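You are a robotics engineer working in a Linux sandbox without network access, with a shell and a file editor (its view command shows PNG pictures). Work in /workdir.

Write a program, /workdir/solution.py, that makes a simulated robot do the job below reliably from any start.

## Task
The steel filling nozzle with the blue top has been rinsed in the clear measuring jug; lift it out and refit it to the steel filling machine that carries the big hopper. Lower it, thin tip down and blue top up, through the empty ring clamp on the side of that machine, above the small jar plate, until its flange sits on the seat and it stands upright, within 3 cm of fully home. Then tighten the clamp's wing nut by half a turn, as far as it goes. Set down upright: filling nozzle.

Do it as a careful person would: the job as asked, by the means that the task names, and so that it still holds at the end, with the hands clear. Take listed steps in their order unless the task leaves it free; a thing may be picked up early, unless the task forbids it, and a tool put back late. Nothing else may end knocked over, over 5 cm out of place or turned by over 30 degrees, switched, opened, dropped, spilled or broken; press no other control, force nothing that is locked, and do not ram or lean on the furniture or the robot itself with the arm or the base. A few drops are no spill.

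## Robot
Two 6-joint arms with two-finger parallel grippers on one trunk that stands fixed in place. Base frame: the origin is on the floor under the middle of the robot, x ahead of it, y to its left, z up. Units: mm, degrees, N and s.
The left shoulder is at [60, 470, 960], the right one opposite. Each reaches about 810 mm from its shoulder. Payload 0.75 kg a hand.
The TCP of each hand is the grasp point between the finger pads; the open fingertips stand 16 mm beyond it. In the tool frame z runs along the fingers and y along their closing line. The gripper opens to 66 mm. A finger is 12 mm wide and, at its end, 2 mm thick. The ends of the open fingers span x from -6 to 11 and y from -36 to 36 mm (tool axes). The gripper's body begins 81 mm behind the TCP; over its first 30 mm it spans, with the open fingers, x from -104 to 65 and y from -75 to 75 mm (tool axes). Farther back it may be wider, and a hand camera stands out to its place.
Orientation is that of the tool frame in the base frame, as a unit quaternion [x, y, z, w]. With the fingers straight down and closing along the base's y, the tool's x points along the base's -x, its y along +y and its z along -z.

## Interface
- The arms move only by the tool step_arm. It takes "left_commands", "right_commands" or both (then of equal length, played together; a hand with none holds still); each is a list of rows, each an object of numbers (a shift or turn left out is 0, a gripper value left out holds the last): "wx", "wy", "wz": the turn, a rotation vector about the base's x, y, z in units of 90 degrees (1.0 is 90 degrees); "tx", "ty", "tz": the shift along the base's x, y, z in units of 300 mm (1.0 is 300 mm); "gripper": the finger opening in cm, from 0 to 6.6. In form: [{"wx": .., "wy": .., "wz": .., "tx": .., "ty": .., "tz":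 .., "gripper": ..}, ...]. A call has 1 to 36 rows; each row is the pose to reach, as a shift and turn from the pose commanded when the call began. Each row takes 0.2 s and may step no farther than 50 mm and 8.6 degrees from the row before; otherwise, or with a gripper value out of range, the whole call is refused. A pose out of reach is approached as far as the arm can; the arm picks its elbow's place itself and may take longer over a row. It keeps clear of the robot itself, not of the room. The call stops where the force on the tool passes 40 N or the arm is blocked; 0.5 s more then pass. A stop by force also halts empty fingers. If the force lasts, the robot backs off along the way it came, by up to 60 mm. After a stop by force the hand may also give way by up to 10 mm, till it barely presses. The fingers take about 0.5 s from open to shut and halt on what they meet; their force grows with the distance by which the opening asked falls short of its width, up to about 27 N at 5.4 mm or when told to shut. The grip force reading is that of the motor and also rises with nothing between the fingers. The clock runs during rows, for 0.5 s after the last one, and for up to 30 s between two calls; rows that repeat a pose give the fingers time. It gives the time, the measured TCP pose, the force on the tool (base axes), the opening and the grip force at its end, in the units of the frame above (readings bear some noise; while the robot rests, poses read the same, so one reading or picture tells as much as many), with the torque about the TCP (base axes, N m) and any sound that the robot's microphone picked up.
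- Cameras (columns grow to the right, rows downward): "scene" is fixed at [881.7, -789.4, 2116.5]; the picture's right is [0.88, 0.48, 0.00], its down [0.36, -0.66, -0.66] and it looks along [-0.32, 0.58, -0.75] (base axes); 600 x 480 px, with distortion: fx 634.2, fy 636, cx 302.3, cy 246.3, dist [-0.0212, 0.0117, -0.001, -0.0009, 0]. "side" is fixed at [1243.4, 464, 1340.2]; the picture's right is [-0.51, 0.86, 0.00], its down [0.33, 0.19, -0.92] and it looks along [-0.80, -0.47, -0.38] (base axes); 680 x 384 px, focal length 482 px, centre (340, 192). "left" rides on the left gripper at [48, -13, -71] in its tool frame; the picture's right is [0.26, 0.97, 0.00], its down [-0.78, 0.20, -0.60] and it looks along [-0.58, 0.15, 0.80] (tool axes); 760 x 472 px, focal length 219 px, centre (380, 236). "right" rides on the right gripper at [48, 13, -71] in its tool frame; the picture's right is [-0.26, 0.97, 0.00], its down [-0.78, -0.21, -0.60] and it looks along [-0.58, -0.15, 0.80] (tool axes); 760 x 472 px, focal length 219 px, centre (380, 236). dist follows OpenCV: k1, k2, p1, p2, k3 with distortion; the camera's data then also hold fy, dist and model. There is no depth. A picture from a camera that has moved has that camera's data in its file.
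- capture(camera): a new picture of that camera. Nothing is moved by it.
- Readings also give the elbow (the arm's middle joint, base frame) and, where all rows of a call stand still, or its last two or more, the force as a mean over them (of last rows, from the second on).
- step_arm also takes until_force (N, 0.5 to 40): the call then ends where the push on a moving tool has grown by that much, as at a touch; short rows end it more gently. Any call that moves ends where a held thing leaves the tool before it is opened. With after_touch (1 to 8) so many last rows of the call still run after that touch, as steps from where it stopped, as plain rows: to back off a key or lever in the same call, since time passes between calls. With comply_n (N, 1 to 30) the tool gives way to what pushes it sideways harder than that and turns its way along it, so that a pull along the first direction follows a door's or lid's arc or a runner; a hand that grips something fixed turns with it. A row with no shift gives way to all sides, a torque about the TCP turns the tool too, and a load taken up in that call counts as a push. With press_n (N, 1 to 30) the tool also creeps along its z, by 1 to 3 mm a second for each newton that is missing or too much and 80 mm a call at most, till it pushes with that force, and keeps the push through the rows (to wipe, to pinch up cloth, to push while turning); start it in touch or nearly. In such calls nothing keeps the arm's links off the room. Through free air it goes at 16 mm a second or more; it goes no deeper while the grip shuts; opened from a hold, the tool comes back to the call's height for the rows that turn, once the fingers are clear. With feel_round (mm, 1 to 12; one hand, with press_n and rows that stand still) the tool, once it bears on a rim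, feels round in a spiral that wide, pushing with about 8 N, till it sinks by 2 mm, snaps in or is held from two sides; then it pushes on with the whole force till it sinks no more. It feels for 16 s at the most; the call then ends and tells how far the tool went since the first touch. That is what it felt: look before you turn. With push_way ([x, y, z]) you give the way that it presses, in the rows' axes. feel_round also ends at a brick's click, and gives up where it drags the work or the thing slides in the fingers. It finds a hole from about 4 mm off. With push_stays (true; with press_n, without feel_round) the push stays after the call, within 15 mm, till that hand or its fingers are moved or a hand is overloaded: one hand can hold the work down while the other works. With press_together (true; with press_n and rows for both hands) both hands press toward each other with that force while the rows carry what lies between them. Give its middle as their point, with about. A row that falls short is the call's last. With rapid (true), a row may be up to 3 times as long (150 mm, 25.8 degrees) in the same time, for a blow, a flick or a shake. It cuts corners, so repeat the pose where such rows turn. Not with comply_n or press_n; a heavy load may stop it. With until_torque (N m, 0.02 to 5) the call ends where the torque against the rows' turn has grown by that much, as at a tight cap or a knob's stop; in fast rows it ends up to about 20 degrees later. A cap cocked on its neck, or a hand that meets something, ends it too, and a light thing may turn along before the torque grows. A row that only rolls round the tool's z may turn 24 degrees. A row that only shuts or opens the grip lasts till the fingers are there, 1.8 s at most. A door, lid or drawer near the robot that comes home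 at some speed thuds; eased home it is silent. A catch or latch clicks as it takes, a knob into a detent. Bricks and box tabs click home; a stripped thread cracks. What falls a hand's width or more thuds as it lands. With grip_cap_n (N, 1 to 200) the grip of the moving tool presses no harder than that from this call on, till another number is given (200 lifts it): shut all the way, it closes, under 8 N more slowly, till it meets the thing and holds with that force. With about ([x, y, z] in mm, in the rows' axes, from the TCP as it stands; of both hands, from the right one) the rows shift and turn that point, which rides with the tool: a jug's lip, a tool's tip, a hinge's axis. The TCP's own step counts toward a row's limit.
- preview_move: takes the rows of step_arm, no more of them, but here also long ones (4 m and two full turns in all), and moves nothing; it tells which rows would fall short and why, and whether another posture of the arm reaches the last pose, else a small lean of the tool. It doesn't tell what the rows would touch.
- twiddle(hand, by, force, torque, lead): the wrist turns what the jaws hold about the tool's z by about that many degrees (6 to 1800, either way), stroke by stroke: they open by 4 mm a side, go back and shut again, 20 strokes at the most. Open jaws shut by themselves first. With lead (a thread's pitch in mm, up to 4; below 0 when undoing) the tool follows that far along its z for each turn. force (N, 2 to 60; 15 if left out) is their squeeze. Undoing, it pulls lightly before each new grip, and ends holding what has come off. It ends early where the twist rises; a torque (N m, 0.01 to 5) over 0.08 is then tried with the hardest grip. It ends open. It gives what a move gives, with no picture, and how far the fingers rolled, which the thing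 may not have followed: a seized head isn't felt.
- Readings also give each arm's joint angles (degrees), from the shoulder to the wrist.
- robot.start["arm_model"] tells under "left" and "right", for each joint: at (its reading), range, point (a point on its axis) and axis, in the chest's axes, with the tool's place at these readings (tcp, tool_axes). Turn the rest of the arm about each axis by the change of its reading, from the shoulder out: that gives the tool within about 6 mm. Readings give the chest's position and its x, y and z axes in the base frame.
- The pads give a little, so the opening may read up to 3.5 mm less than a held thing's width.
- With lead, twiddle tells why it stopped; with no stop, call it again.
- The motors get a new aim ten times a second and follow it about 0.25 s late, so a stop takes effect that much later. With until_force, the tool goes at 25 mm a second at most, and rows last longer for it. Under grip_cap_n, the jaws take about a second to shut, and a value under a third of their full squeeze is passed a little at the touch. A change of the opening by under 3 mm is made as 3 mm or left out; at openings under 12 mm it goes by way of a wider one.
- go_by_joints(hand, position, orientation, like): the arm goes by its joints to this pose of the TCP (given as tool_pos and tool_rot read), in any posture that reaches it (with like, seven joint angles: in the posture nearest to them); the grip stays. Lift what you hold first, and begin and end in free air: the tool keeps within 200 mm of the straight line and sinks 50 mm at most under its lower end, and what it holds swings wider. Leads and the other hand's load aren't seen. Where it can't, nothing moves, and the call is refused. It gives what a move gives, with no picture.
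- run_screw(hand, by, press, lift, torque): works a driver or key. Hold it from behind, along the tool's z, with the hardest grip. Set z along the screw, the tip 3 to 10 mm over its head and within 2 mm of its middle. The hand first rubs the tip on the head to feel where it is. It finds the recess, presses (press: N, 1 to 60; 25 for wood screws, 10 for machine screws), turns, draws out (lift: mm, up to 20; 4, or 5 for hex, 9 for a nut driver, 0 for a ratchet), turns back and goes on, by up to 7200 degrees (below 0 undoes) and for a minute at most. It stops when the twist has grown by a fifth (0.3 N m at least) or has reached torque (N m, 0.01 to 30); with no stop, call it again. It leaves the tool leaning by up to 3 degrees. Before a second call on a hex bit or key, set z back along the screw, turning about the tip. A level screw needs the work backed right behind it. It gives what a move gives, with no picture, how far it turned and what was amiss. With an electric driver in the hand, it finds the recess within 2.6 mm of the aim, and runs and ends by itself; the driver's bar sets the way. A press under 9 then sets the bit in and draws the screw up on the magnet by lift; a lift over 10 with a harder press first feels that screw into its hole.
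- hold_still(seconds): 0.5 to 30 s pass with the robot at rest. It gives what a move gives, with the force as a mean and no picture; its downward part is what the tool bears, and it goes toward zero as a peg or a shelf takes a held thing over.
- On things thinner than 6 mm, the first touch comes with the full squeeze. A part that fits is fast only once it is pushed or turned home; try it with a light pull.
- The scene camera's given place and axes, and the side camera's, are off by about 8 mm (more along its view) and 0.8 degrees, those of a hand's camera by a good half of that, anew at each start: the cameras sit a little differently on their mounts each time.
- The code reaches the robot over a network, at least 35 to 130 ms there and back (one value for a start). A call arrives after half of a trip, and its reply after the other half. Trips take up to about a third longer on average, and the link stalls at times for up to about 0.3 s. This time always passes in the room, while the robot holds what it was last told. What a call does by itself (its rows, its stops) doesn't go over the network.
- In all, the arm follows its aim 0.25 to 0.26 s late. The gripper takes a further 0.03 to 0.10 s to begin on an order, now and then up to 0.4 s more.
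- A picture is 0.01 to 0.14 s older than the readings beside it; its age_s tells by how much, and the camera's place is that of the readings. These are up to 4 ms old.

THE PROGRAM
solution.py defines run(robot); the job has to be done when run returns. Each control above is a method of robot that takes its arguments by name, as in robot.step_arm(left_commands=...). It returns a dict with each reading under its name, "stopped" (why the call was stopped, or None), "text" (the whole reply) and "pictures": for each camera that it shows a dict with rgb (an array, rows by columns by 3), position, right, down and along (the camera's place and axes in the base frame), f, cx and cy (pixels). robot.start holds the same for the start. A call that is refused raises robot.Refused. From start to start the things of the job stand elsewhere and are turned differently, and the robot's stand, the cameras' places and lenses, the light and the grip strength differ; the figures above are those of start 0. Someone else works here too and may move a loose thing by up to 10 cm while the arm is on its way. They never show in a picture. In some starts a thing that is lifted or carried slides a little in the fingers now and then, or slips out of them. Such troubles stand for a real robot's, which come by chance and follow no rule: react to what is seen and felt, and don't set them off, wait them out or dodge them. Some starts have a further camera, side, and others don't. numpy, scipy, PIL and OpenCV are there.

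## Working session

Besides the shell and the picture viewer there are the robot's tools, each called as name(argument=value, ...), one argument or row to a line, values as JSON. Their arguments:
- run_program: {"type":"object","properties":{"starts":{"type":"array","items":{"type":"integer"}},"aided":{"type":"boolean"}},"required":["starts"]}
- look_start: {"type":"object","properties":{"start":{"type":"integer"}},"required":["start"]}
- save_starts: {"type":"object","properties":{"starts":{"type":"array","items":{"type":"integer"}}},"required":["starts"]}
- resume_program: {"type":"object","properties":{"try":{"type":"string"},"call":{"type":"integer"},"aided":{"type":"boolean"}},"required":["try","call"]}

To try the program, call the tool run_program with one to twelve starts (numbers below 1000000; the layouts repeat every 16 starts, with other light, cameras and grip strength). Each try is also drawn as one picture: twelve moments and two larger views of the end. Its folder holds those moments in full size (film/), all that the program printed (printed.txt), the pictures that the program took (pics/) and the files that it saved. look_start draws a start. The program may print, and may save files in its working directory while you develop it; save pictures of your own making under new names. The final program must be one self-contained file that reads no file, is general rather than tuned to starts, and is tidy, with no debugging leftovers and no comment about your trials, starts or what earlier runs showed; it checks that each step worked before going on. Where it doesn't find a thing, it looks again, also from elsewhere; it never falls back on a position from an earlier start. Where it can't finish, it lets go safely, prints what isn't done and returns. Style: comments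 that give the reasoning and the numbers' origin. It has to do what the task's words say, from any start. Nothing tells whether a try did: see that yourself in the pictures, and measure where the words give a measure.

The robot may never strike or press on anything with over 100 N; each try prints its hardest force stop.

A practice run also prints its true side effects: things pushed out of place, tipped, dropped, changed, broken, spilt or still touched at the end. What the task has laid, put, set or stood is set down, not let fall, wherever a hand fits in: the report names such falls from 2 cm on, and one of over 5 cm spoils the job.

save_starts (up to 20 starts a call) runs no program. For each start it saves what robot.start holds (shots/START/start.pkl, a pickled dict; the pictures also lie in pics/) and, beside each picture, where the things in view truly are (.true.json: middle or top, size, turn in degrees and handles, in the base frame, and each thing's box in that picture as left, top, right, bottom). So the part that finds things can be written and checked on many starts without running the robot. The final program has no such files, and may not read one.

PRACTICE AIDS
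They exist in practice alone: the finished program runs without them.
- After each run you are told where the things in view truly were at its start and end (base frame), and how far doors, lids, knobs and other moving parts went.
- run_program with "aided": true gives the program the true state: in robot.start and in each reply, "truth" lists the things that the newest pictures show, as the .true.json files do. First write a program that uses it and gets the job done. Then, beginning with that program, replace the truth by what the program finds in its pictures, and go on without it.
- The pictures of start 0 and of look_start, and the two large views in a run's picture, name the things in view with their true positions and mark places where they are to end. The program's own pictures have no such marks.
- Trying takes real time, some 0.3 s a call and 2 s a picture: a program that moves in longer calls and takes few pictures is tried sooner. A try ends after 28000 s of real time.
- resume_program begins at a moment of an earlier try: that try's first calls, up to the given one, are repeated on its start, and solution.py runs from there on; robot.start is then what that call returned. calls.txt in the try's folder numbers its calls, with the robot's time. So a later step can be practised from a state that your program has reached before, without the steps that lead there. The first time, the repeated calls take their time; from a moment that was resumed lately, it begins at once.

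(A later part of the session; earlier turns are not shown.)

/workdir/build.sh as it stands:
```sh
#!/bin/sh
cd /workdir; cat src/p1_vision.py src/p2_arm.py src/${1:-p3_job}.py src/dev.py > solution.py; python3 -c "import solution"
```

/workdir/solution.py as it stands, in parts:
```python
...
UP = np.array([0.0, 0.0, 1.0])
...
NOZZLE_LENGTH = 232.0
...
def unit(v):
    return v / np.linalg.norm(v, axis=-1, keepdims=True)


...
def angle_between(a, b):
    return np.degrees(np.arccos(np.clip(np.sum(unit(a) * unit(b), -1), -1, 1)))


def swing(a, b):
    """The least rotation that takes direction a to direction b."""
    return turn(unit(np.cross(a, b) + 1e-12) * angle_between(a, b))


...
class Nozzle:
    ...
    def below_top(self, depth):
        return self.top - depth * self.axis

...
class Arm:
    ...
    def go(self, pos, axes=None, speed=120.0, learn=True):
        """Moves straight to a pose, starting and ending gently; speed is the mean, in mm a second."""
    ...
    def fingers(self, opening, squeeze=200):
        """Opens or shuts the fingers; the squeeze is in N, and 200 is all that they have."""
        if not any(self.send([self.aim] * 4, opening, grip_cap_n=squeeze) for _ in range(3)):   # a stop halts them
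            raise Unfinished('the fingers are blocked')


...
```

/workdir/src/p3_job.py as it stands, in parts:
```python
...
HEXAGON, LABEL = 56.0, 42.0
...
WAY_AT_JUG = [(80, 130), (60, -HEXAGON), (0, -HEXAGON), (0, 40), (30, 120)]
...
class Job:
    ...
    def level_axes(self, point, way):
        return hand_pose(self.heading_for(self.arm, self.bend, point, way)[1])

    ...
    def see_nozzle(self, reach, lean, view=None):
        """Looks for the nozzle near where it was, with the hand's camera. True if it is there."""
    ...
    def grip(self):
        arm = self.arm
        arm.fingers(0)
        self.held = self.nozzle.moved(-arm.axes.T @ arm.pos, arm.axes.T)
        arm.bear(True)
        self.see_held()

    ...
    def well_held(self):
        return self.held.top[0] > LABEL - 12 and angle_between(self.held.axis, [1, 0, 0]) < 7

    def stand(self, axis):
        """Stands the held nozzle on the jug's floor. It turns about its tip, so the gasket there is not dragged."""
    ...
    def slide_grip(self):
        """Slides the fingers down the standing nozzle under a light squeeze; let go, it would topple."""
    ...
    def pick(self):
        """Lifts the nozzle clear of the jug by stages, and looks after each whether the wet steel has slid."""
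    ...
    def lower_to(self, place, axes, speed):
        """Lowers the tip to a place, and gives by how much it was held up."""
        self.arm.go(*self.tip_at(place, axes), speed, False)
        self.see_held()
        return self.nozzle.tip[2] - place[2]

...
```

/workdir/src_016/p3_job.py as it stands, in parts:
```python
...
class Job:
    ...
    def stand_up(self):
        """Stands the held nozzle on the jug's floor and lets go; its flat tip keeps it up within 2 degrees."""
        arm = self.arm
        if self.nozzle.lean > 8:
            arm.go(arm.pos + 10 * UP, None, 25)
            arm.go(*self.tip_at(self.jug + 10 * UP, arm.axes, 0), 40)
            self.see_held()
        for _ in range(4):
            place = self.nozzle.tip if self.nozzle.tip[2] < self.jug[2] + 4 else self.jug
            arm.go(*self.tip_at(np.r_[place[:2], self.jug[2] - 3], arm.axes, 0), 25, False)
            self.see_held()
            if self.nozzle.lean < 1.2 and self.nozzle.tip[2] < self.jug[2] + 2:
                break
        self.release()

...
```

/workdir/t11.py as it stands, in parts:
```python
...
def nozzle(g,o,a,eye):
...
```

```bash
cd /workdir && cat src/p3_job.py
```

```text
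# ---------------------------------------------------------------- the job

# Places for the fingers, below the cap's top. The hexagon is as near to the nozzle's weight as the jug's rim lets
# them come. The label, just above it, serves where the nozzle leans on that rim, and for a grip that has to slide.
HEXAGON, LABEL = 56.0, 42.0
SEEN = 0.45             # of an outline; the right thing shows 0.55 to 0.85 of it, and look-alikes up to 0.35
OVERHEAD = 190.0        # a level hand this far over the ring clears the standing nozzle with all its parts
# The places that the TCP passes, as (back along the fingers, up), from the cap's top and from the ring.
WAY_AT_JUG = [(80, 130), (60, -HEXAGON), (0, -HEXAGON), (0, 40), (30, 120)]
WAY_AT_RING = [(90, OVERHEAD), (0, 210), (0, 90), (90, 90)]
# Points on the hand's underside and flanks, in the tool frame: fingers, body, housing and wrist.
HAND = np.array([[x, side * y, z] for side in (-1, 0, 1) for x, y, z in (
    (-6, 30, 16), (-21, 36, -40), (-30, 45, -70), (-35, 75, -81), (-35, 75, -111), (35, 75, -81), (65, 30, -81),
    (-70, 35, -81), (-104, 35, -81), (-104, 35, -125), (-35, 35, -200))])


class Lost(Unfinished):
    """The nozzle has left the fingers."""


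class Job:
    def __init__(self, robot):
        self.robot = robot
        self.room = find_room(View(robot.start['pictures']['scene']))
        self.arms = [Arm(robot, side, self.room) for side in ('left', 'right')]
        self.arm, self.bend = None, 1       # the arm that works, and the way its wrist is bent
        self.ring = self.ring_pin = None
        self.nozzle = None                  # as last seen
        self.held = None                    # the nozzle in the tool frame, while it is in the fingers
        self.jug = None                     # the middle of the jug's floor

    # ---- looking round

    def fixed_view(self, camera):
        view = View(self.robot.capture(camera=camera)['pictures'][camera])
        view.axes = turn(view_error(view, self.room, 2)[0]) @ view.axes
        return view

    def wide_views(self):
        """Views of the bench, as many as are asked for: the fixed cameras', then the hands' from high up."""
        cameras = [name for name in ('scene', 'side') if name in self.robot.start['pictures']]
        for camera in cameras:
            yield self.fixed_view(camera)
        for arm in self.arms:
            self.stand_aside(arm)
        for camera in cameras:
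            yield self.fixed_view(camera)
        for arm in self.arms:
            inward = -np.sign(arm.shoulder[1])
            for heading in (45, 10, -30):
                place = arm.shoulder + turn(UP * inward * (heading + 10)) @ [420, 0, 330]
                arm.travel(place, hand_pose(inward * (heading - 10), 10))
                yield arm.look()
            self.stand_aside(arm)

    def stand_aside(self, arm):
        """Takes a hand up and in front of its own shoulder, away from the work."""
        place, down = arm.shoulder + [240, 0, 200], hand_pose(0, 90, 180)
        if np.linalg.norm(arm.pos - place) > 30:
            arm.swing_to(arm.postures(place, down)[-1])

    def nozzle_in(self, view):
        """The nozzle standing on the bench within the arms' reach, from a wide view."""
        height = self.ring[2] + CAP_IN_JUG

        def likely(nozzle):
            ahead, up = nozzle.top[..., 0], nozzle.top[..., 2]
            return (np.abs(up - height) < 80) & (ahead > 100) & (ahead < self.ring[0] + 150)

        nozzle = find_nozzle(view, likely, UP, 4)
        if nozzle.seen > SEEN:      # from afar its height tells the distance better than its size does
            ray = nozzle.top - view.pos
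            return Nozzle(view.pos + ray * (height - view.pos[2]) / ray[2], UP, nozzle.seen)

    def survey(self):
        """Finds the machine and the nozzle, chooses the arm, and makes sure of the ring from close by."""
        views = []
        for view in self.wide_views():
            views.append(view)
            self.ring, sure = find_machine(view, self.room)
            if sure < SEEN:
                continue
            self.nozzle = next(filter(None, map(self.nozzle_in, views)), None)
            if self.nozzle and self.choose_arm() and self.inspect_ring():
                self.jug = self.nozzle.tip
                return
        raise Unfinished('the ring clamp and the nozzle were not both found within one arm\'s reach')

    def heading_for(self, arm, bend, point, way):
        """How good the best heading of the level hand is for a way, and that heading.

        The hand comes as squarely from the front as the arm's comfort allows: the hopper is beside the ring.
        """
        def merit(heading):
            axes = hand_pose(heading)
            ease = min(arm.ease(point - back * axes[:, 2] + up * UP, axes, bend) for back, up in way)
            return ease - abs(heading - bearing(self.room[:, 0])) / 200

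        return max((merit(heading), heading) for heading in span(90, 2.0))

    def level_axes(self, point, way):
        return hand_pose(self.heading_for(self.arm, self.bend, point, way)[1])

    def choose_arm(self):
        def merit(choice):
            return min(self.heading_for(*choice, self.nozzle.top, WAY_AT_JUG)[0],
                       self.heading_for(*choice, self.ring, WAY_AT_RING)[0])

        self.arm, self.bend = max(((arm, bend) for arm in self.arms for bend in (1, -1)), key=merit)
        if merit((self.arm, self.bend)) < -0.5:
            return False
        idle = self.arms[self.arm is self.arms[0]]
        if min(np.linalg.norm((idle.pos - place)[:2]) for place in (self.nozzle.top, self.ring)) < 350:
            self.stand_aside(idle)
        return True

    def inspect_ring(self):
        arm, axes = self.arm, self.level_axes(self.ring, WAY_AT_RING)
        for back, aside in ((90, 0), (130, -30), (60, 20)):
            arm.travel(self.ring + OVERHEAD * UP - back * axes[:, 2] - aside * axes[:, 1], axes)
            ring, seen = find_ring(arm.look(), self.room, self.ring, 45, 30)
            if seen > 0.55:
                self.ring, self.ring_pin = ring, arm.pin(ring)
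                return True
        return False

    def see_nozzle(self, reach, lean, view=None):
        """Looks for the nozzle near where it was, with the hand's camera. True if it is there."""
        view, last = view or self.arm.look(), self.nozzle

        def likely(nozzle):     # let go, it rests with its tip on the bench or just over it, or else in the ring
            tip = nozzle.tip - self.ring
            rests = (np.abs(tip[..., 2] - BENCH - 15) < 45) | (np.linalg.norm(tip[..., :2], axis=-1) < 40)
            return near(last.top, reach)(nozzle) & (rests | bool(self.held))

        nozzle = find_nozzle(view, near(last.top, min(reach, 60)), last.axis, 5, last.top)
        if nozzle.seen < SEEN + 0.2:
            other = find_nozzle(view, likely, last.axis, lean)
            if other.seen > max(nozzle.seen, SEEN) + 0.05:      # a wider search meets more look-alikes
                nozzle = other
        if nozzle.seen > SEEN:
            self.nozzle = nozzle
        return nozzle.seen > SEEN

    def rise(self):
        """Takes the hand straight up, over all that stands on the bench; it rolls if the wrist would run out."""
        arm = self.arm
        pos = arm.pos + max(0, self.ring[2] + OVERHEAD - arm.pos[2]) * UP
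        rolled = [arm.axes @ turn([0, 0, roll]) for roll in (0, -50, 50)]
        arm.go(pos, next((axes for axes in rolled if arm.line_to(arm.angles, pos, axes, line(0, 1, 10))), None))

    def look_down_at_nozzle(self):
        """Finds the nozzle from above: first over where it was, then round about."""
        arm = self.arm
        for shift in ((0, 0), (-70, 0), (0, 150), (0, -150), (-120, 250), (-120, -250)):
            place = np.r_[self.nozzle.below_top(LABEL)[:2] + shift, self.ring[2] + CAP_IN_JUG]
            merit, heading = self.heading_for(arm, self.bend, place, WAY_AT_JUG[:1])
            if merit > -0.3:
                axes = hand_pose(heading)
                arm.travel(place + WAY_AT_JUG[0][1] * UP - WAY_AT_JUG[0][0] * axes[:, 2], axes)
                if self.see_nozzle(350, 65) and self.nozzle.lean < 45:
                    return
        raise Unfinished('the nozzle is not to be seen standing or leaning in the jug')

    # ---- taking the nozzle

    def clearance(self, pos, axes):
        """How far the hand keeps from the jug, the bench and the machine's side."""
        points = pos + HAND @ axes.T
        from_jug, from_ring = points - self.jug, (points - self.ring) @ self.room
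        return np.min([np.maximum(np.linalg.norm(from_jug[:, :2], axis=1) - JUG_RADIUS, from_jug[:, 2] - JUG_DEPTH),
                       from_ring[:, 2] - BENCH + 20 * (HAND[:, 2] > 0), np.maximum(-from_ring[:, 0] - 50, -from_ring[:, 1] - 70)])

    def way_for(self, first, poses):
        """How comfortably straight moves lead through these poses from the first angles: below 0 they don't."""
        arm, path = self.arm, [first]
        for pose in poses:
            part = arm.line_to(path[-1], *pose, line(0, 1, 8))
            if part is None:
                return -1
            path += part
        path = np.array(path)
        to_limits = np.minimum(path - arm.limits[:, 0], arm.limits[:, 1] - path)[:, 3:].min()
        return min(1, to_limits / 15, (np.abs(path[:, 4]).min() - 8) / 15)      # a straight wrist loses its way

    def grip_for_leaning(self):
        """The hand's axes for a nozzle that leans in the jug, and the arm's angles above it.

        The fingers close square to it. They may slant along it, which keeps the housing off the rim, but the cap
        then hides more from the camera. The wrist keeps its posture, so that it can go on from there.
        """
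        arm, nozzle = self.arm, self.nozzle
        grip, standing = nozzle.below_top(LABEL), self.jug + (NOZZLE_LENGTH - LABEL) * UP
        level = self.level_axes(standing + LABEL * UP, WAY_AT_JUG)
        choices = []
        for aside, slant in grid(span(90, 7.5), [0, 8, 16, 24]):
            upright = hand_pose(bearing(level[:, 2]) + aside, slant)
            axes = swing(UP, nozzle.axis) @ upright
            room = min(self.clearance(grip - back * axes[:, 2], axes) for back in (0, 30, 60))
            if room > 0 and axes[2, 2] < 0.1:       # with the fingers raised, the wrist would come near the bench
                merit = 1 + min(room, 12) / 12 - (slant / 22) ** 2 - abs(aside) / 200
                choices.append((merit, aside, slant, axes, upright))
        best = (0, None, None)
        for merit, *_, axes, upright in sorted(choices, reverse=True):
            if merit + 1 < best[0]:
                break
            way = [(grip - 60 * axes[:, 2], axes), (grip, axes), (standing, upright), (standing, level)]
            above = np.r_[way[0][0][:2], self.ring[2] + OVERHEAD - 30]
            for first in arm.postures(above, axes):
                comfort = self.way_for(first, way)
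                if comfort > 0 and first[4] < 0 and merit + comfort > best[0]:
                    best = (merit + comfort, axes, first)
        if not best[0]:
            raise Unfinished('the leaning nozzle can\'t be reached')
        return best[1:]

    def approach(self):
        """Brings the open fingers round the nozzle. It is seen anew at each step, as the jug may be moved."""
        arm = self.arm
        for _ in range(5):
            self.look_down_at_nozzle()
            if self.nozzle.lean < 5:
                self.jug, axes, depth = self.nozzle.tip, self.level_axes(self.nozzle.top, WAY_AT_JUG), HEXAGON
                arm.travel(self.nozzle.top + WAY_AT_JUG[0][1] * UP - WAY_AT_JUG[0][0] * axes[:, 2], axes)
            else:
                if self.nozzle.lean > 12:       # it rests on the jug's rim, which tells where the jug is now
                    on_rim = self.nozzle.tip + self.nozzle.axis * JUG_DEPTH / self.nozzle.axis[2]
                    self.jug[:2] = on_rim[:2] - (JUG_RADIUS - 16) * unit(self.nozzle.axis[:2])
                (axes, angles), depth = self.grip_for_leaning(), LABEL
                arm.swing_to(angles)
            planned = self.nozzle.axis
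            for back, within in ((60, 3), (25, 3), (0, [1.5, 1.5, 2])):
                before = self.nozzle
                if depth == LABEL:
                    axes, planned = swing(planned, before.axis) @ axes, before.axis
                arm.settle(before.below_top(depth) - back * axes[:, 2], axes, within)
                if not self.see_nozzle(160, 35) or np.linalg.norm(self.nozzle.top - before.top) > 6 + back / 4:
                    break
            else:
                return
            arm.go(arm.pos - (60 - back) * axes[:, 2])
            self.rise()
        raise Unfinished('the fingers could not be brought round the nozzle')

    def holding(self):
        # Its body is 28 mm thick; deep in the fingers, which form a V, that reads up to 10 mm less.
        return 12 < self.arm.opening < 36 and self.arm.grip_force > 5

    def grip(self):
        arm = self.arm
        arm.fingers(0)
        self.held = self.nozzle.moved(-arm.axes.T @ arm.pos, arm.axes.T)
        arm.bear(True)
        self.see_held()

    def release(self):
        self.arm.fingers(44)
        self.arm.bear(False)
        self.held = None

    def back_off(self):
        arm = self.arm
        arm.fingers(66)
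        arm.go(arm.pos - 80 * arm.axes[:, 2])

    def see_held(self):
        """Measures how the nozzle lies in the fingers, and gives the view."""
        arm = self.arm
        if not self.holding():      # the fingers may yet catch a nozzle that slides
            arm.fingers(0)
        view = arm.look()
        self.nozzle = self.held.moved(arm.pos, arm.axes)
        if not self.holding():
            raise Lost('the nozzle slipped out of the fingers')
        if self.see_nozzle(120, 35, view):
            self.held = self.nozzle.moved(-arm.axes.T @ arm.pos, arm.axes.T)
        return view

    def tip_at(self, place, axes, lean=10.0):
        """The hand's pose that has the held nozzle's tip at a place.

        The nozzle is upright, unless that stretches the arm, which then moves badly: each degree that it leans
        toward the hand, up to lean, brings the wrist 4.7 mm nearer.
        """
        axes = swing(axes @ self.held.axis, UP) @ axes
        short = 45 - self.arm.slack(place - axes @ self.held.tip, axes)
        axes = turn(np.clip(short / 4.7, 0, lean) * unit(np.cross(axes[:, 2], UP))) @ axes
        return place - axes @ self.held.tip, axes

    def well_held(self):
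        return self.held.top[0] > LABEL - 12 and angle_between(self.held.axis, [1, 0, 0]) < 7

    def stand(self, axis):
        """Stands the held nozzle on the jug's floor. It turns about its tip, so the gasket there is not dragged."""
        arm, axes = self.arm, self.arm.axes
        foot = np.r_[self.nozzle.tip[:2], self.jug[2] - 2]
        spin = turn_between(np.eye(3), swing(self.nozzle.axis, axis))
        for share in line(0, 1, int(np.linalg.norm(spin) / 10) + 1)[1:]:
            turned = turn(share * spin) @ axes
            arm.go(foot - turned @ self.held.tip, turned, 30, False)
        self.see_held()

    def slide_grip(self):
        """Slides the fingers down the standing nozzle under a light squeeze; let go, it would topple."""
        arm, held = self.arm, self.held
        axes = swing(arm.axes[:, 0], self.nozzle.axis) @ arm.axes
        pads = held.below_top(held.top[0] / held.axis[0])
        arm.fingers(0, 4)
        # The soft arm stops some 8 mm short against the pads' friction.
        arm.go(self.nozzle.below_top(LABEL + 8) - axes @ pads, axes, 20, False)
        self.grip()

    def pick(self):
        """Lifts the nozzle clear of the jug by stages, and looks after each whether the wet steel has slid."""
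        arm = self.arm
        self.approach()
        self.grip()
        for _ in range(8):
            if self.nozzle.lean > 8 or not self.well_held():
                # By the jug's wall it leans some degrees inward, which keeps its flange off that wall.
                self.stand(self.jug + 450 * UP - self.nozzle.tip)
            if not self.well_held():
                self.slide_grip()
            axes = self.level_axes(self.jug + NOZZLE_LENGTH * UP, WAY_AT_JUG)
            for height in (15, 35, 60, 95, 135, 175):
                if not self.well_held():
                    break
                if height < 20:     # straight up out of the gasket, then over the jug's middle
                    arm.go(arm.pos + height * UP, None, 25)
                else:
                    arm.go(*self.tip_at(self.jug + height * UP, axes, height / 18), 25 if height < 80 else 50)
                self.see_held()
            else:
                return
        raise Unfinished('the nozzle keeps slipping')

    # ---- seating it

    def lower_to(self, place, axes, speed):
        """Lowers the tip to a place, and gives by how much it was held up."""
        self.arm.go(*self.tip_at(place, axes), speed, False)
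        self.see_held()
        return self.nozzle.tip[2] - place[2]

    def insert(self):
        """Threads the tip through the seat's hole, which leaves it some 3 mm, and lowers the flange onto the clamp."""
        arm = self.arm
        self.ring = arm.unpin(self.ring_pin)
        axes, aim = self.level_axes(self.ring, WAY_AT_RING), np.zeros(3)
        arm.go(*self.tip_at(self.ring + 40 * UP - 70 * axes[:, 2], axes), 90)
        self.see_held()
        for _ in range(8):
            # Short steps in one direction: the joints' friction is then the same in the last, blind one.
            for height, within in ((36, 4), (19, 2.5), (5, 1.3)):
                arm.settle(*self.tip_at(self.ring + aim + height * UP, axes), [within, within, 7], self.held.tip, 30)
                ring, seen = find_ring(self.see_held(), self.room, self.ring, 12, 4)
                if seen > SEEN:
                    self.ring = ring
            if all(self.lower_to(self.ring + height * UP + aim * (height > -30), axes, 25) < 9
                   for height in (-21, -50, -80)):
                break
            aim -= 0.4 * (self.nozzle.tip - self.ring) * [1, 1, 0]      # it sits on the hole's rim
        else:
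            raise Unfinished('the tip does not enter the seat')
        for past in (4, 10, 16, 22):
            if self.lower_to(self.ring + (CAP_ON_RING - NOZZLE_LENGTH - past) * UP, axes, 15) > 4:
                break
        self.release()

    def at_ring(self):
        return np.linalg.norm((self.nozzle.tip - self.ring)[:2]) < 100

    def seated(self):
        """Whether the nozzle stands upright and home in the ring, as seen from here or else from above."""
        arm, axes = self.arm, self.level_axes(self.ring, WAY_AT_RING)
        for back in (None, 90, 140):
            if back:
                self.rise()
                arm.travel(self.ring + OVERHEAD * UP - back * axes[:, 2], axes)
            nozzle = find_nozzle(arm.look(), near(self.ring + CAP_AT_HOME * UP, 28), UP, 5, self.ring + CAP_ON_RING * UP)
            if nozzle.seen > SEEN and nozzle.lean < 5 and np.linalg.norm((nozzle.tip - self.ring)[:2]) < 15:
                return True
        return False

    def refit(self):
        for _ in range(5):
            try:
                self.pick()
                self.insert()
            except Lost as why:
                print(f'{why}; looking for it.'.capitalize())
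                self.release()
            self.back_off()
            if self.at_ring() and self.seated():
                return
            self.rise()
        raise Unfinished('the nozzle does not stand home in the ring')

    # ---- the wing nut

    def nut_pose(self, back, roll):
        """The fingers point along the nut's axis, but for a little pitch that lifts the wrist over the jug."""
        axes = self.room @ hand_pose(0, 8, roll)
        return self.ring + self.room @ WING - back * axes[:, 2], axes

    def stroke(self, turned):
        """Takes the wing by its faces and turns it clockwise, as far as the wrist goes or till the nut's stop.

        Gives how far the nut has been turned then, and whether the stop was felt.
        """
        arm = self.arm
        # Two rolls suit the wing: the one that leaves the wrist more room is taken.
        choices = [(arm.roll_room(angles), roll, angles) for roll in (-90, 90)
                   for angles in arm.postures(*self.nut_pose(11, roll + turned))[:1]]
        choices = [choice for choice in choices if choice[0] < np.ptp(arm.limits[5]) - 12]
        if not choices:
            raise Unfinished('the wing nut is out of reach')
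        room, roll, angles = max(choices)
        pos, axes = self.nut_pose(45 if turned else 90, roll + turned)
        arm.swing_to(arm.inverse(pos + (0 if turned else 70) * UP, axes, angles)[0])
        arm.fingers(40)
        for back, within in ((50, 6), (32, 3), (11, 2)):
            arm.settle(*self.nut_pose(back, roll + turned), within)
        arm.fingers(0)
        # The nut rides on the clamp's front half, which a pull would open: so the hand bears on by half a mm.
        back, tight = (self.ring + self.room @ WING - arm.pos) @ arm.axes[:, 2] - 0.5, False
        for goal in [goal for goal in (60, 120, 170, 188, 196, 204, 212) if turned < goal < turned + room - 6]:
            if not 3 < arm.opening < 14:        # the wing is 6 mm thick, and lies a little askew in the fingers
                break
            pos, axes = self.nut_pose(back, roll + goal)
            arm.go(pos, axes, 150, False)
            # Free, the wrist trails by under half a degree; the stop holds it back by 2 or 3.
            turned, tight = goal, goal > 170 and turn_between(arm.axes, axes) @ axes[:, 2] > 1.5
            if tight:
                break
        arm.go(arm.pos, None, 30, False)        # takes the strain out of the arm, or it springs as the fingers open
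        arm.fingers(44)
        arm.go(*self.nut_pose(45, roll + turned - 15))
        return min(turned, 180), tight

    def tighten(self):
        turned = 0
        for _ in range(4):
            turned, tight = self.stroke(turned)
            if tight:
                break
        self.arm.go(self.arm.pos - 45 * self.room[:, 0] + 70 * UP)
        if not tight:
            raise Unfinished('the wing nut\'s stop was not felt')
        if not self.seated():
            raise Unfinished('the nozzle no longer stands home in the ring')

    # ---- giving up

    def put_back(self):
        """Leaves the held nozzle in the seat if its tip is in there, and else takes it back to the jug."""
        arm = self.arm
        self.see_held()
        if self.at_ring() and self.nozzle.tip[2] < self.ring[2] + SEAT - 10:
            self.lower_to(self.ring + (CAP_ON_RING - NOZZLE_LENGTH - 4) * UP, arm.axes, 15)
            return
        axes = self.level_axes(self.jug + NOZZLE_LENGTH * UP, WAY_AT_JUG)
        if np.linalg.norm((self.nozzle.tip - self.jug)[:2]) > JUG_RADIUS:
            arm.go(arm.pos + max(0, self.ring[2] + 30 - self.nozzle.tip[2]) * UP, None, 30)
            arm.go(*self.tip_at(self.jug + 180 * UP, axes), 60)
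            self.lower_to(self.jug + 110 * UP, axes, 50)
        # Left standing free, it could topple and upset the jug. So its flange is laid against the near wall:
        # with the tip 18 mm off the middle, that takes a lean of 7 degrees.
        self.lower_to(self.jug + 12 * UP - 18 * axes[:, 2], axes, 40)
        self.stand(UP - np.tan(np.radians(7)) * axes[:, 2])

    def let_go(self):
        """Sets down what is held and takes the hand away; each step is tried, whatever came of the one before."""
        if self.arm:
            for step in [self.put_back] * bool(self.held) + [self.release, self.back_off, self.rise]:
                try:
                    step()
                except (Unfinished, self.robot.Refused) as why:
                    print(f'While letting go: {why}.')


def run(robot):
    job = Job(robot)
    to_do = 'the nozzle is not refitted and the wing nut is not tightened'
    try:
        job.survey()
        job.refit()
        to_do = 'the nozzle was seated, but the clamp is not known to be tight on it'
        job.tighten()
        print('Done: the nozzle stands in the ring clamp, and the wing nut is at its stop.')
    except (Unfinished, robot.Refused) as why:
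        job.let_go()
        print(f'Not done: {to_do} ({why}).')
```

```bash
cd /workdir && cat src/dev.py && cat src/x3.py && cat src/x6.py && ls runs | tail -20
```

```text
# ================= dev hook =================
import pickle as _pk, time as _time, traceback as _tb
np.set_printoptions(precision=1, suppress=True, linewidth=200)
_out = open('dev.txt', 'w'); _print = print
def print(*a, **k):
    _print(*a, file=_out, flush=True)
    if not str(a[0]).startswith(' '): _print('#%d' % len(_LOG), *a)
_LOG = []; _FITS = []; _ARMS = []
class _Spy:
    def __init__(s, robot): s._r = robot; s.start = robot.start; s.Refused = robot.Refused; s.n = 0
    def __getattr__(s, name):
        f = getattr(s._r, name)
        def call(**kw):
            r = f(**kw); s.n += 1
            _LOG.append((name, kw, r))
            for t in r.get('truth') or []:
                if name == 'capture' and t['name'] in ('wide filling nozzle',): print('      truth', t.get('centre'), 'tilt', t.get('tilt'), t.get('foot_top_z'), [(u['name'][:6], u.get('now', u.get('centre'))) for u in r['truth'] if u['name'] in ('clamp wing nut', 'nozzle clamp', 'lotion jug')])
            return r
        return call
_init = Arm.__init__
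def _init2(s, *a): _init(s, *a); _ARMS.append(s); print('  arm', s.side, 'cam', s.camera_pos - s.camera_given, '%.2f' % s.camera_checked, 'err', s.errors)
Arm.__init__ = _init2
def _state(s):
    r = _LOG[-1][2]
    return 'F%s w%.1f/%.0f%s' % (np.round(r[s.side + '_wrist_force']).astype(int), s.opening, s.grip_force, ' STOP ' + str(r['stopped']) if r['stopped'] else '') + (' ' + r['text'].split('\n')[-1] if 'sound' in r['text'] or 'heard' in r['text'] else '')
_follow = Arm.follow
def _follow2(s, path, *a, **k):
    n = len(_LOG); ok = _follow(s, path, *a, **k); p, R = s.forward(path[-1])[:2]
    print('  #%d t%.0f go' % (len(_LOG), _LOG[-1][2]['clock']), p, 'err', s.pos - p, turn_between(R, s.axes), 'dq', s.angles - path[-1], ''.join('-+'[w] for w in s.way), _state(s))
    if not ok: print('stopped', [(l[2]['stopped'] or l[2]['text'][-200:])[:90] for l in _LOG[n:-1]][-1:])
    return ok
Arm.follow = _follow2
_swing = Arm.swing_to
def _swing2(s, q): _swing(s, q); print('  #%d swing' % len(_LOG), s.side, q, s.pos, _state(s))
Arm.swing_to = _swing2
_fing = Arm.fingers
def _fing2(s, *a, **k): _fing(s, *a, **k); print('  #%d fingers' % len(_LOG), a, s.pos, _state(s))
Arm.fingers = _fing2
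_look = Arm.look
_VIEWS = []
def _look2(s):
    e = s.errors.copy(); v = _look(s); v.call = len(_LOG); v.tool = (s.pos, s.axes); v.angles = s.angles
    _VIEWS.append(v); print('  #%d look' % len(_LOG), 'derr', s.errors - e); return v
Arm.look = _look2
_search = Edges.search
def _search2(s, shape, *a, **k):
    pose, seen = _search(s, shape, *a, **k)
    if hasattr(s.view, 'call') and seen > 0.25:
        px, nrm, sg = trace(s.view, shape(pose)); d, w = s.nearest(px, nrm, sg, 2)
        s.view.__dict__.setdefault('marks', []).append((px, (np.abs(d) < .7) & (w > .4), seen))
    return pose, seen
Edges.search = _search2
_fn = find_nozzle
def find_nozzle(*a, **k):
    n = _fn(*a, **k); print('     nozzle', n.top, np.degrees(n.axis[:2]), '%.2f' % n.seen, 'lean range', a[3]); return n
_fr = find_ring
def find_ring(view, room, guess, *a, **k):
    r = _fr(view, room, guess, *a, **k); print('     ring', r[0], 'vs guess', r[0] - guess, '%.2f' % r[1]); return r
def _note(name, text):
    f = getattr(Job, name)
    def g(s, *a, **k):
        n = len(_LOG); r = f(s, *a, **k); t = text(s, a, r)
        if t: print(name, 'from #%d' % n, t)
        return r
    setattr(Job, name, g)
_note('stand', lambda s, a, r: 'lean %.1f' % s.nozzle.lean)
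_note('slide_grip', lambda s, a, r: 'held %s %s lean %.1f' % (s.held.top, np.degrees(s.held.axis[1:]), s.nozzle.lean))
_note('lower_to', lambda s, a, r: r >= 9 and a[0][2] > s.ring[2] - 90 and 'CAUGHT %s' % (s.nozzle.tip - s.ring))
_note('stroke', lambda s, a, r: str(r))
_sh = Job.see_held
def _sh2(s):
    h = s.held; v = _sh(s); d = s.held.top - h.top; a = angle_between(s.held.axis, h.axis)
    if np.linalg.norm(d) > 3 or a > 2: print('slid', d, '%.1f deg' % a, 'tip', s.nozzle.tip)
    return v
Job.see_held = _sh2
_sn = Job.see_nozzle
def _sn2(s, *a):
    h = s.nozzle; r = _sn(s, *a)
    if not r: print('nozzle not seen')
    elif s.held is None and np.linalg.norm(s.nozzle.top - h.top) > 30: print('nozzle moved', s.nozzle.top - h.top, 'lean %.0f' % s.nozzle.lean)
    return r
Job.see_nozzle = _sn2
_run = run
def run(robot):
    spy = _Spy(robot); t = _time.time()
    try: _run(spy)
    except Exception: print(_tb.format_exc())
    print('calls', len(_LOG), 'real %.0f s' % (_time.time() - t))
    for v in _VIEWS:
        k = 2; im = cv2.resize(v.rgb[..., ::-1].astype(np.uint8), None, fx=k, fy=k, interpolation=cv2.INTER_CUBIC)
        for px, ok, seen in getattr(v, 'marks', []):
            for p, o in zip(px, ok):
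                if np.abs(p).max() < 2000: cv2.circle(im, tuple(np.round(((p + .5) * k - .5) * 16).astype(int).tolist()), 16, (0, 255, 0) if o else (0, 0, 255), -1, cv2.LINE_AA, 4)
        cv2.imwrite('fit_%03d.jpg' % v.call, im)
    for name, kw, r in _LOG:
        for p in r.get('pictures', {}).values(): p['rgb'] = np.asarray(p['rgb'], np.uint8)
    _pk.dump(dict(start=robot.start, log=_LOG, views=[dict(call=v.call, pos=v.pos, axes=v.axes, tool=v.tool, angles=v.angles) for v in _VIEWS]), open('log.pkl', 'wb'))

# practice only: topple the nozzle in the jug once, or take it too high, to try the recovery
_pick = Job.pick
_done = []
def _pick2(s):
    if not _done:
        _done.append(1); arm = s.arm
        rng = np.random.default_rng(int(np.asarray(s.robot.start['pictures']['scene']['rgb']).sum()))
        a = rng.uniform(0, 360); mode = MODE(rng)
        s.approach()
        if mode == 'high':
            arm.settle(s.nozzle.below_top(10), arm.axes, 2); s.see_nozzle(60, 35); s.grip()
            print('PRACTICE high grip', s.held.top)
            s.approach = lambda: None; g = s.grip
            def once(): s.grip = g; del s.approach
            s.grip = once
        else:
            arm.settle(s.nozzle.below_top(30), arm.axes, 2); s.see_nozzle(60, 35); s.grip()
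            R = turn(8 * (turn(UP * a) @ [0, 1, 0])); tip = s.nozzle.tip
            arm.go(tip + R @ (arm.pos - tip), R @ arm.axes, 25); print('PRACTICE topple toward', a)
            arm.fingers(66); arm.bear(False); s.held = None
            arm.go(arm.pos + 50 * UP - 30 * arm.axes[:, 2]); s.back_off(); s.rise()
    return _pick(s)
Job.pick = _pick2
MODE = lambda rng: 'high' if rng.random() < 0.3 else 'topple'

# practice only: take the nozzle deep in the fingers, as after several slips; blind the first check after the nut
_app = Job.approach
def _app2(s):
    _app(s); arm = s.arm
    arm.settle(s.nozzle.below_top(40) + 24 * arm.axes[:, 2], arm.axes, 2); s.see_nozzle(60, 35)
Job.approach = _app2
_ins = Job.insert
def _ins2(s): print('insert with held', s.held.top, np.degrees(s.held.axis[1:]), 'w', s.arm.opening); _ins(s)
Job.insert = _ins2
_tig = Job.tighten; _k = []
def _tig2(s):
    global find_nozzle
    f = find_nozzle
    def find_nozzle(*a, **k):
        n = f(*a, **k); _k.append(1); print('check view', len(_k), '%.2f' % n.seen)
        if len(_k) < 2: n.seen = 0
        return n
    _tig(s)
Job.tighten = _tig2
021_start1
021_start14
021_start7
022_start0
022_start1
022_start14
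022_start2
022_start3
022_start4
022_start5
023_start0
023_start14
023_start2
023_start3
023_start4
024_start11
024_start15
024_start3
024_start4
024_start8
```

```bash
cd /workdir && cp -r src src_024 && python3 - <<'E'
p='src/p3_job.py'; s=open(p).read()
old=s[s.index('    def well_held(self):'):s.index('    def stand(self, axis):')]
new='''    def well_held(self):
        """Whether it lies square in the fingers, below its cap, and not so deep that it hides the ring."""
        top, axis = self.held.top, self.held.axis
        return top[0] > LABEL - 12 and angle_between(axis, [1, 0, 0]) < 7 and self.held.below_top(top[0])[2] > -13

'''
s=s.replace(old,new)
old=s[s.index('    def slide_grip(self):'):s.index('    def pick(self):')]
new='''    def slide_grip(self):
        """Takes the standing nozzle afresh without letting go of it, as it would topple.

        The fingers form a V that narrows to their ends. Leaning away from the hand, the nozzle comes forward
        as they open a little, and lodges in that V near the TCP. They can then slide down it.
        """
        arm, ahead = self.arm, unit(self.arm.axes[:, 2] * [1, 1, 0])
        if np.linalg.norm((self.nozzle.tip - self.jug)[:2]) > 15:       # its flange needs room for that
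            self.stand(self.jug + 450 * UP - self.nozzle.tip)
            self.lower_to(self.jug + 8 * UP, arm.axes, 25)
        self.stand(UP + 0.07 * ahead)
        arm.fingers(23.5)       # the label lodges 4 mm behind the TCP; at 26.6 mm it would fall through
        self.see_nozzle(60, 35)
        axes = swing(arm.axes[:, 0], self.nozzle.axis) @ arm.axes
        arm.go(self.nozzle.below_top(LABEL + 3) + 4 * axes[:, 2], axes, 20, False)
        self.grip()

'''
s=s.replace(old,new)
old=s[s.index('            if self.nozzle.lean > 8 or not self.well_held():'):s.index("            axes = self.level_axes(self.jug + NOZZLE_LENGTH * UP, WAY_AT_JUG)\n            for height")]
new='''            if self.nozzle.lean > 12:
                # By the jug's wall it leans some degrees inward, which keeps its flange off that wall.
                self.stand(self.jug + 450 * UP - self.nozzle.tip)
            if not self.well_held():
                self.slide_grip()
'''
s=s.replace(old,new)
open(p,'w').write(s)
E
sed -n '/def pick/,/keeps slipping/p' src/p3_job.py; ./build.sh; cat src/x6.py >> solution.py
```

```text
    def pick(self):
        """Lifts the nozzle clear of the jug by stages, and looks after each whether the wet steel has slid."""
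        arm = self.arm
        self.approach()
        self.grip()
        for _ in range(8):
            if self.nozzle.lean > 12:
                # By the jug's wall it leans some degrees inward, which keeps its flange off that wall.
                self.stand(self.jug + 450 * UP - self.nozzle.tip)
            if not self.well_held():
                self.slide_grip()
            axes = self.level_axes(self.jug + NOZZLE_LENGTH * UP, WAY_AT_JUG)
            for height in (15, 35, 60, 95, 135, 175):
                if not self.well_held():
                    break
                if height < 20:     # straight up out of the gasket, then over the jug's middle
                    arm.go(arm.pos + height * UP, None, 25)
                else:
                    arm.go(*self.tip_at(self.jug + height * UP, axes, height / 18), 25 if height < 80 else 50)
                self.see_held()
            else:
                return
        raise Unfinished('the nozzle keeps slipping')
```

```bash
cd /workdir && python3 - <<'E'
p='src/p3_job.py'; s=open(p).read()
s=s.replace('''            self.stand(self.jug + 450 * UP - self.nozzle.tip)
            self.lower_to(self.jug + 8 * UP, arm.axes, 25)
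''','''            self.lower_to(self.jug + 8 * UP, arm.axes, 25)
''')
s=s.replace("            if self.nozzle.lean > 12:\n                # By the jug's wall","            if self.nozzle.lean > 8:\n                # By the jug's wall")
open(p,'w').write(s)
E
./build.sh; cat src/x6.py >> solution.py
```

```text
(no output)
```

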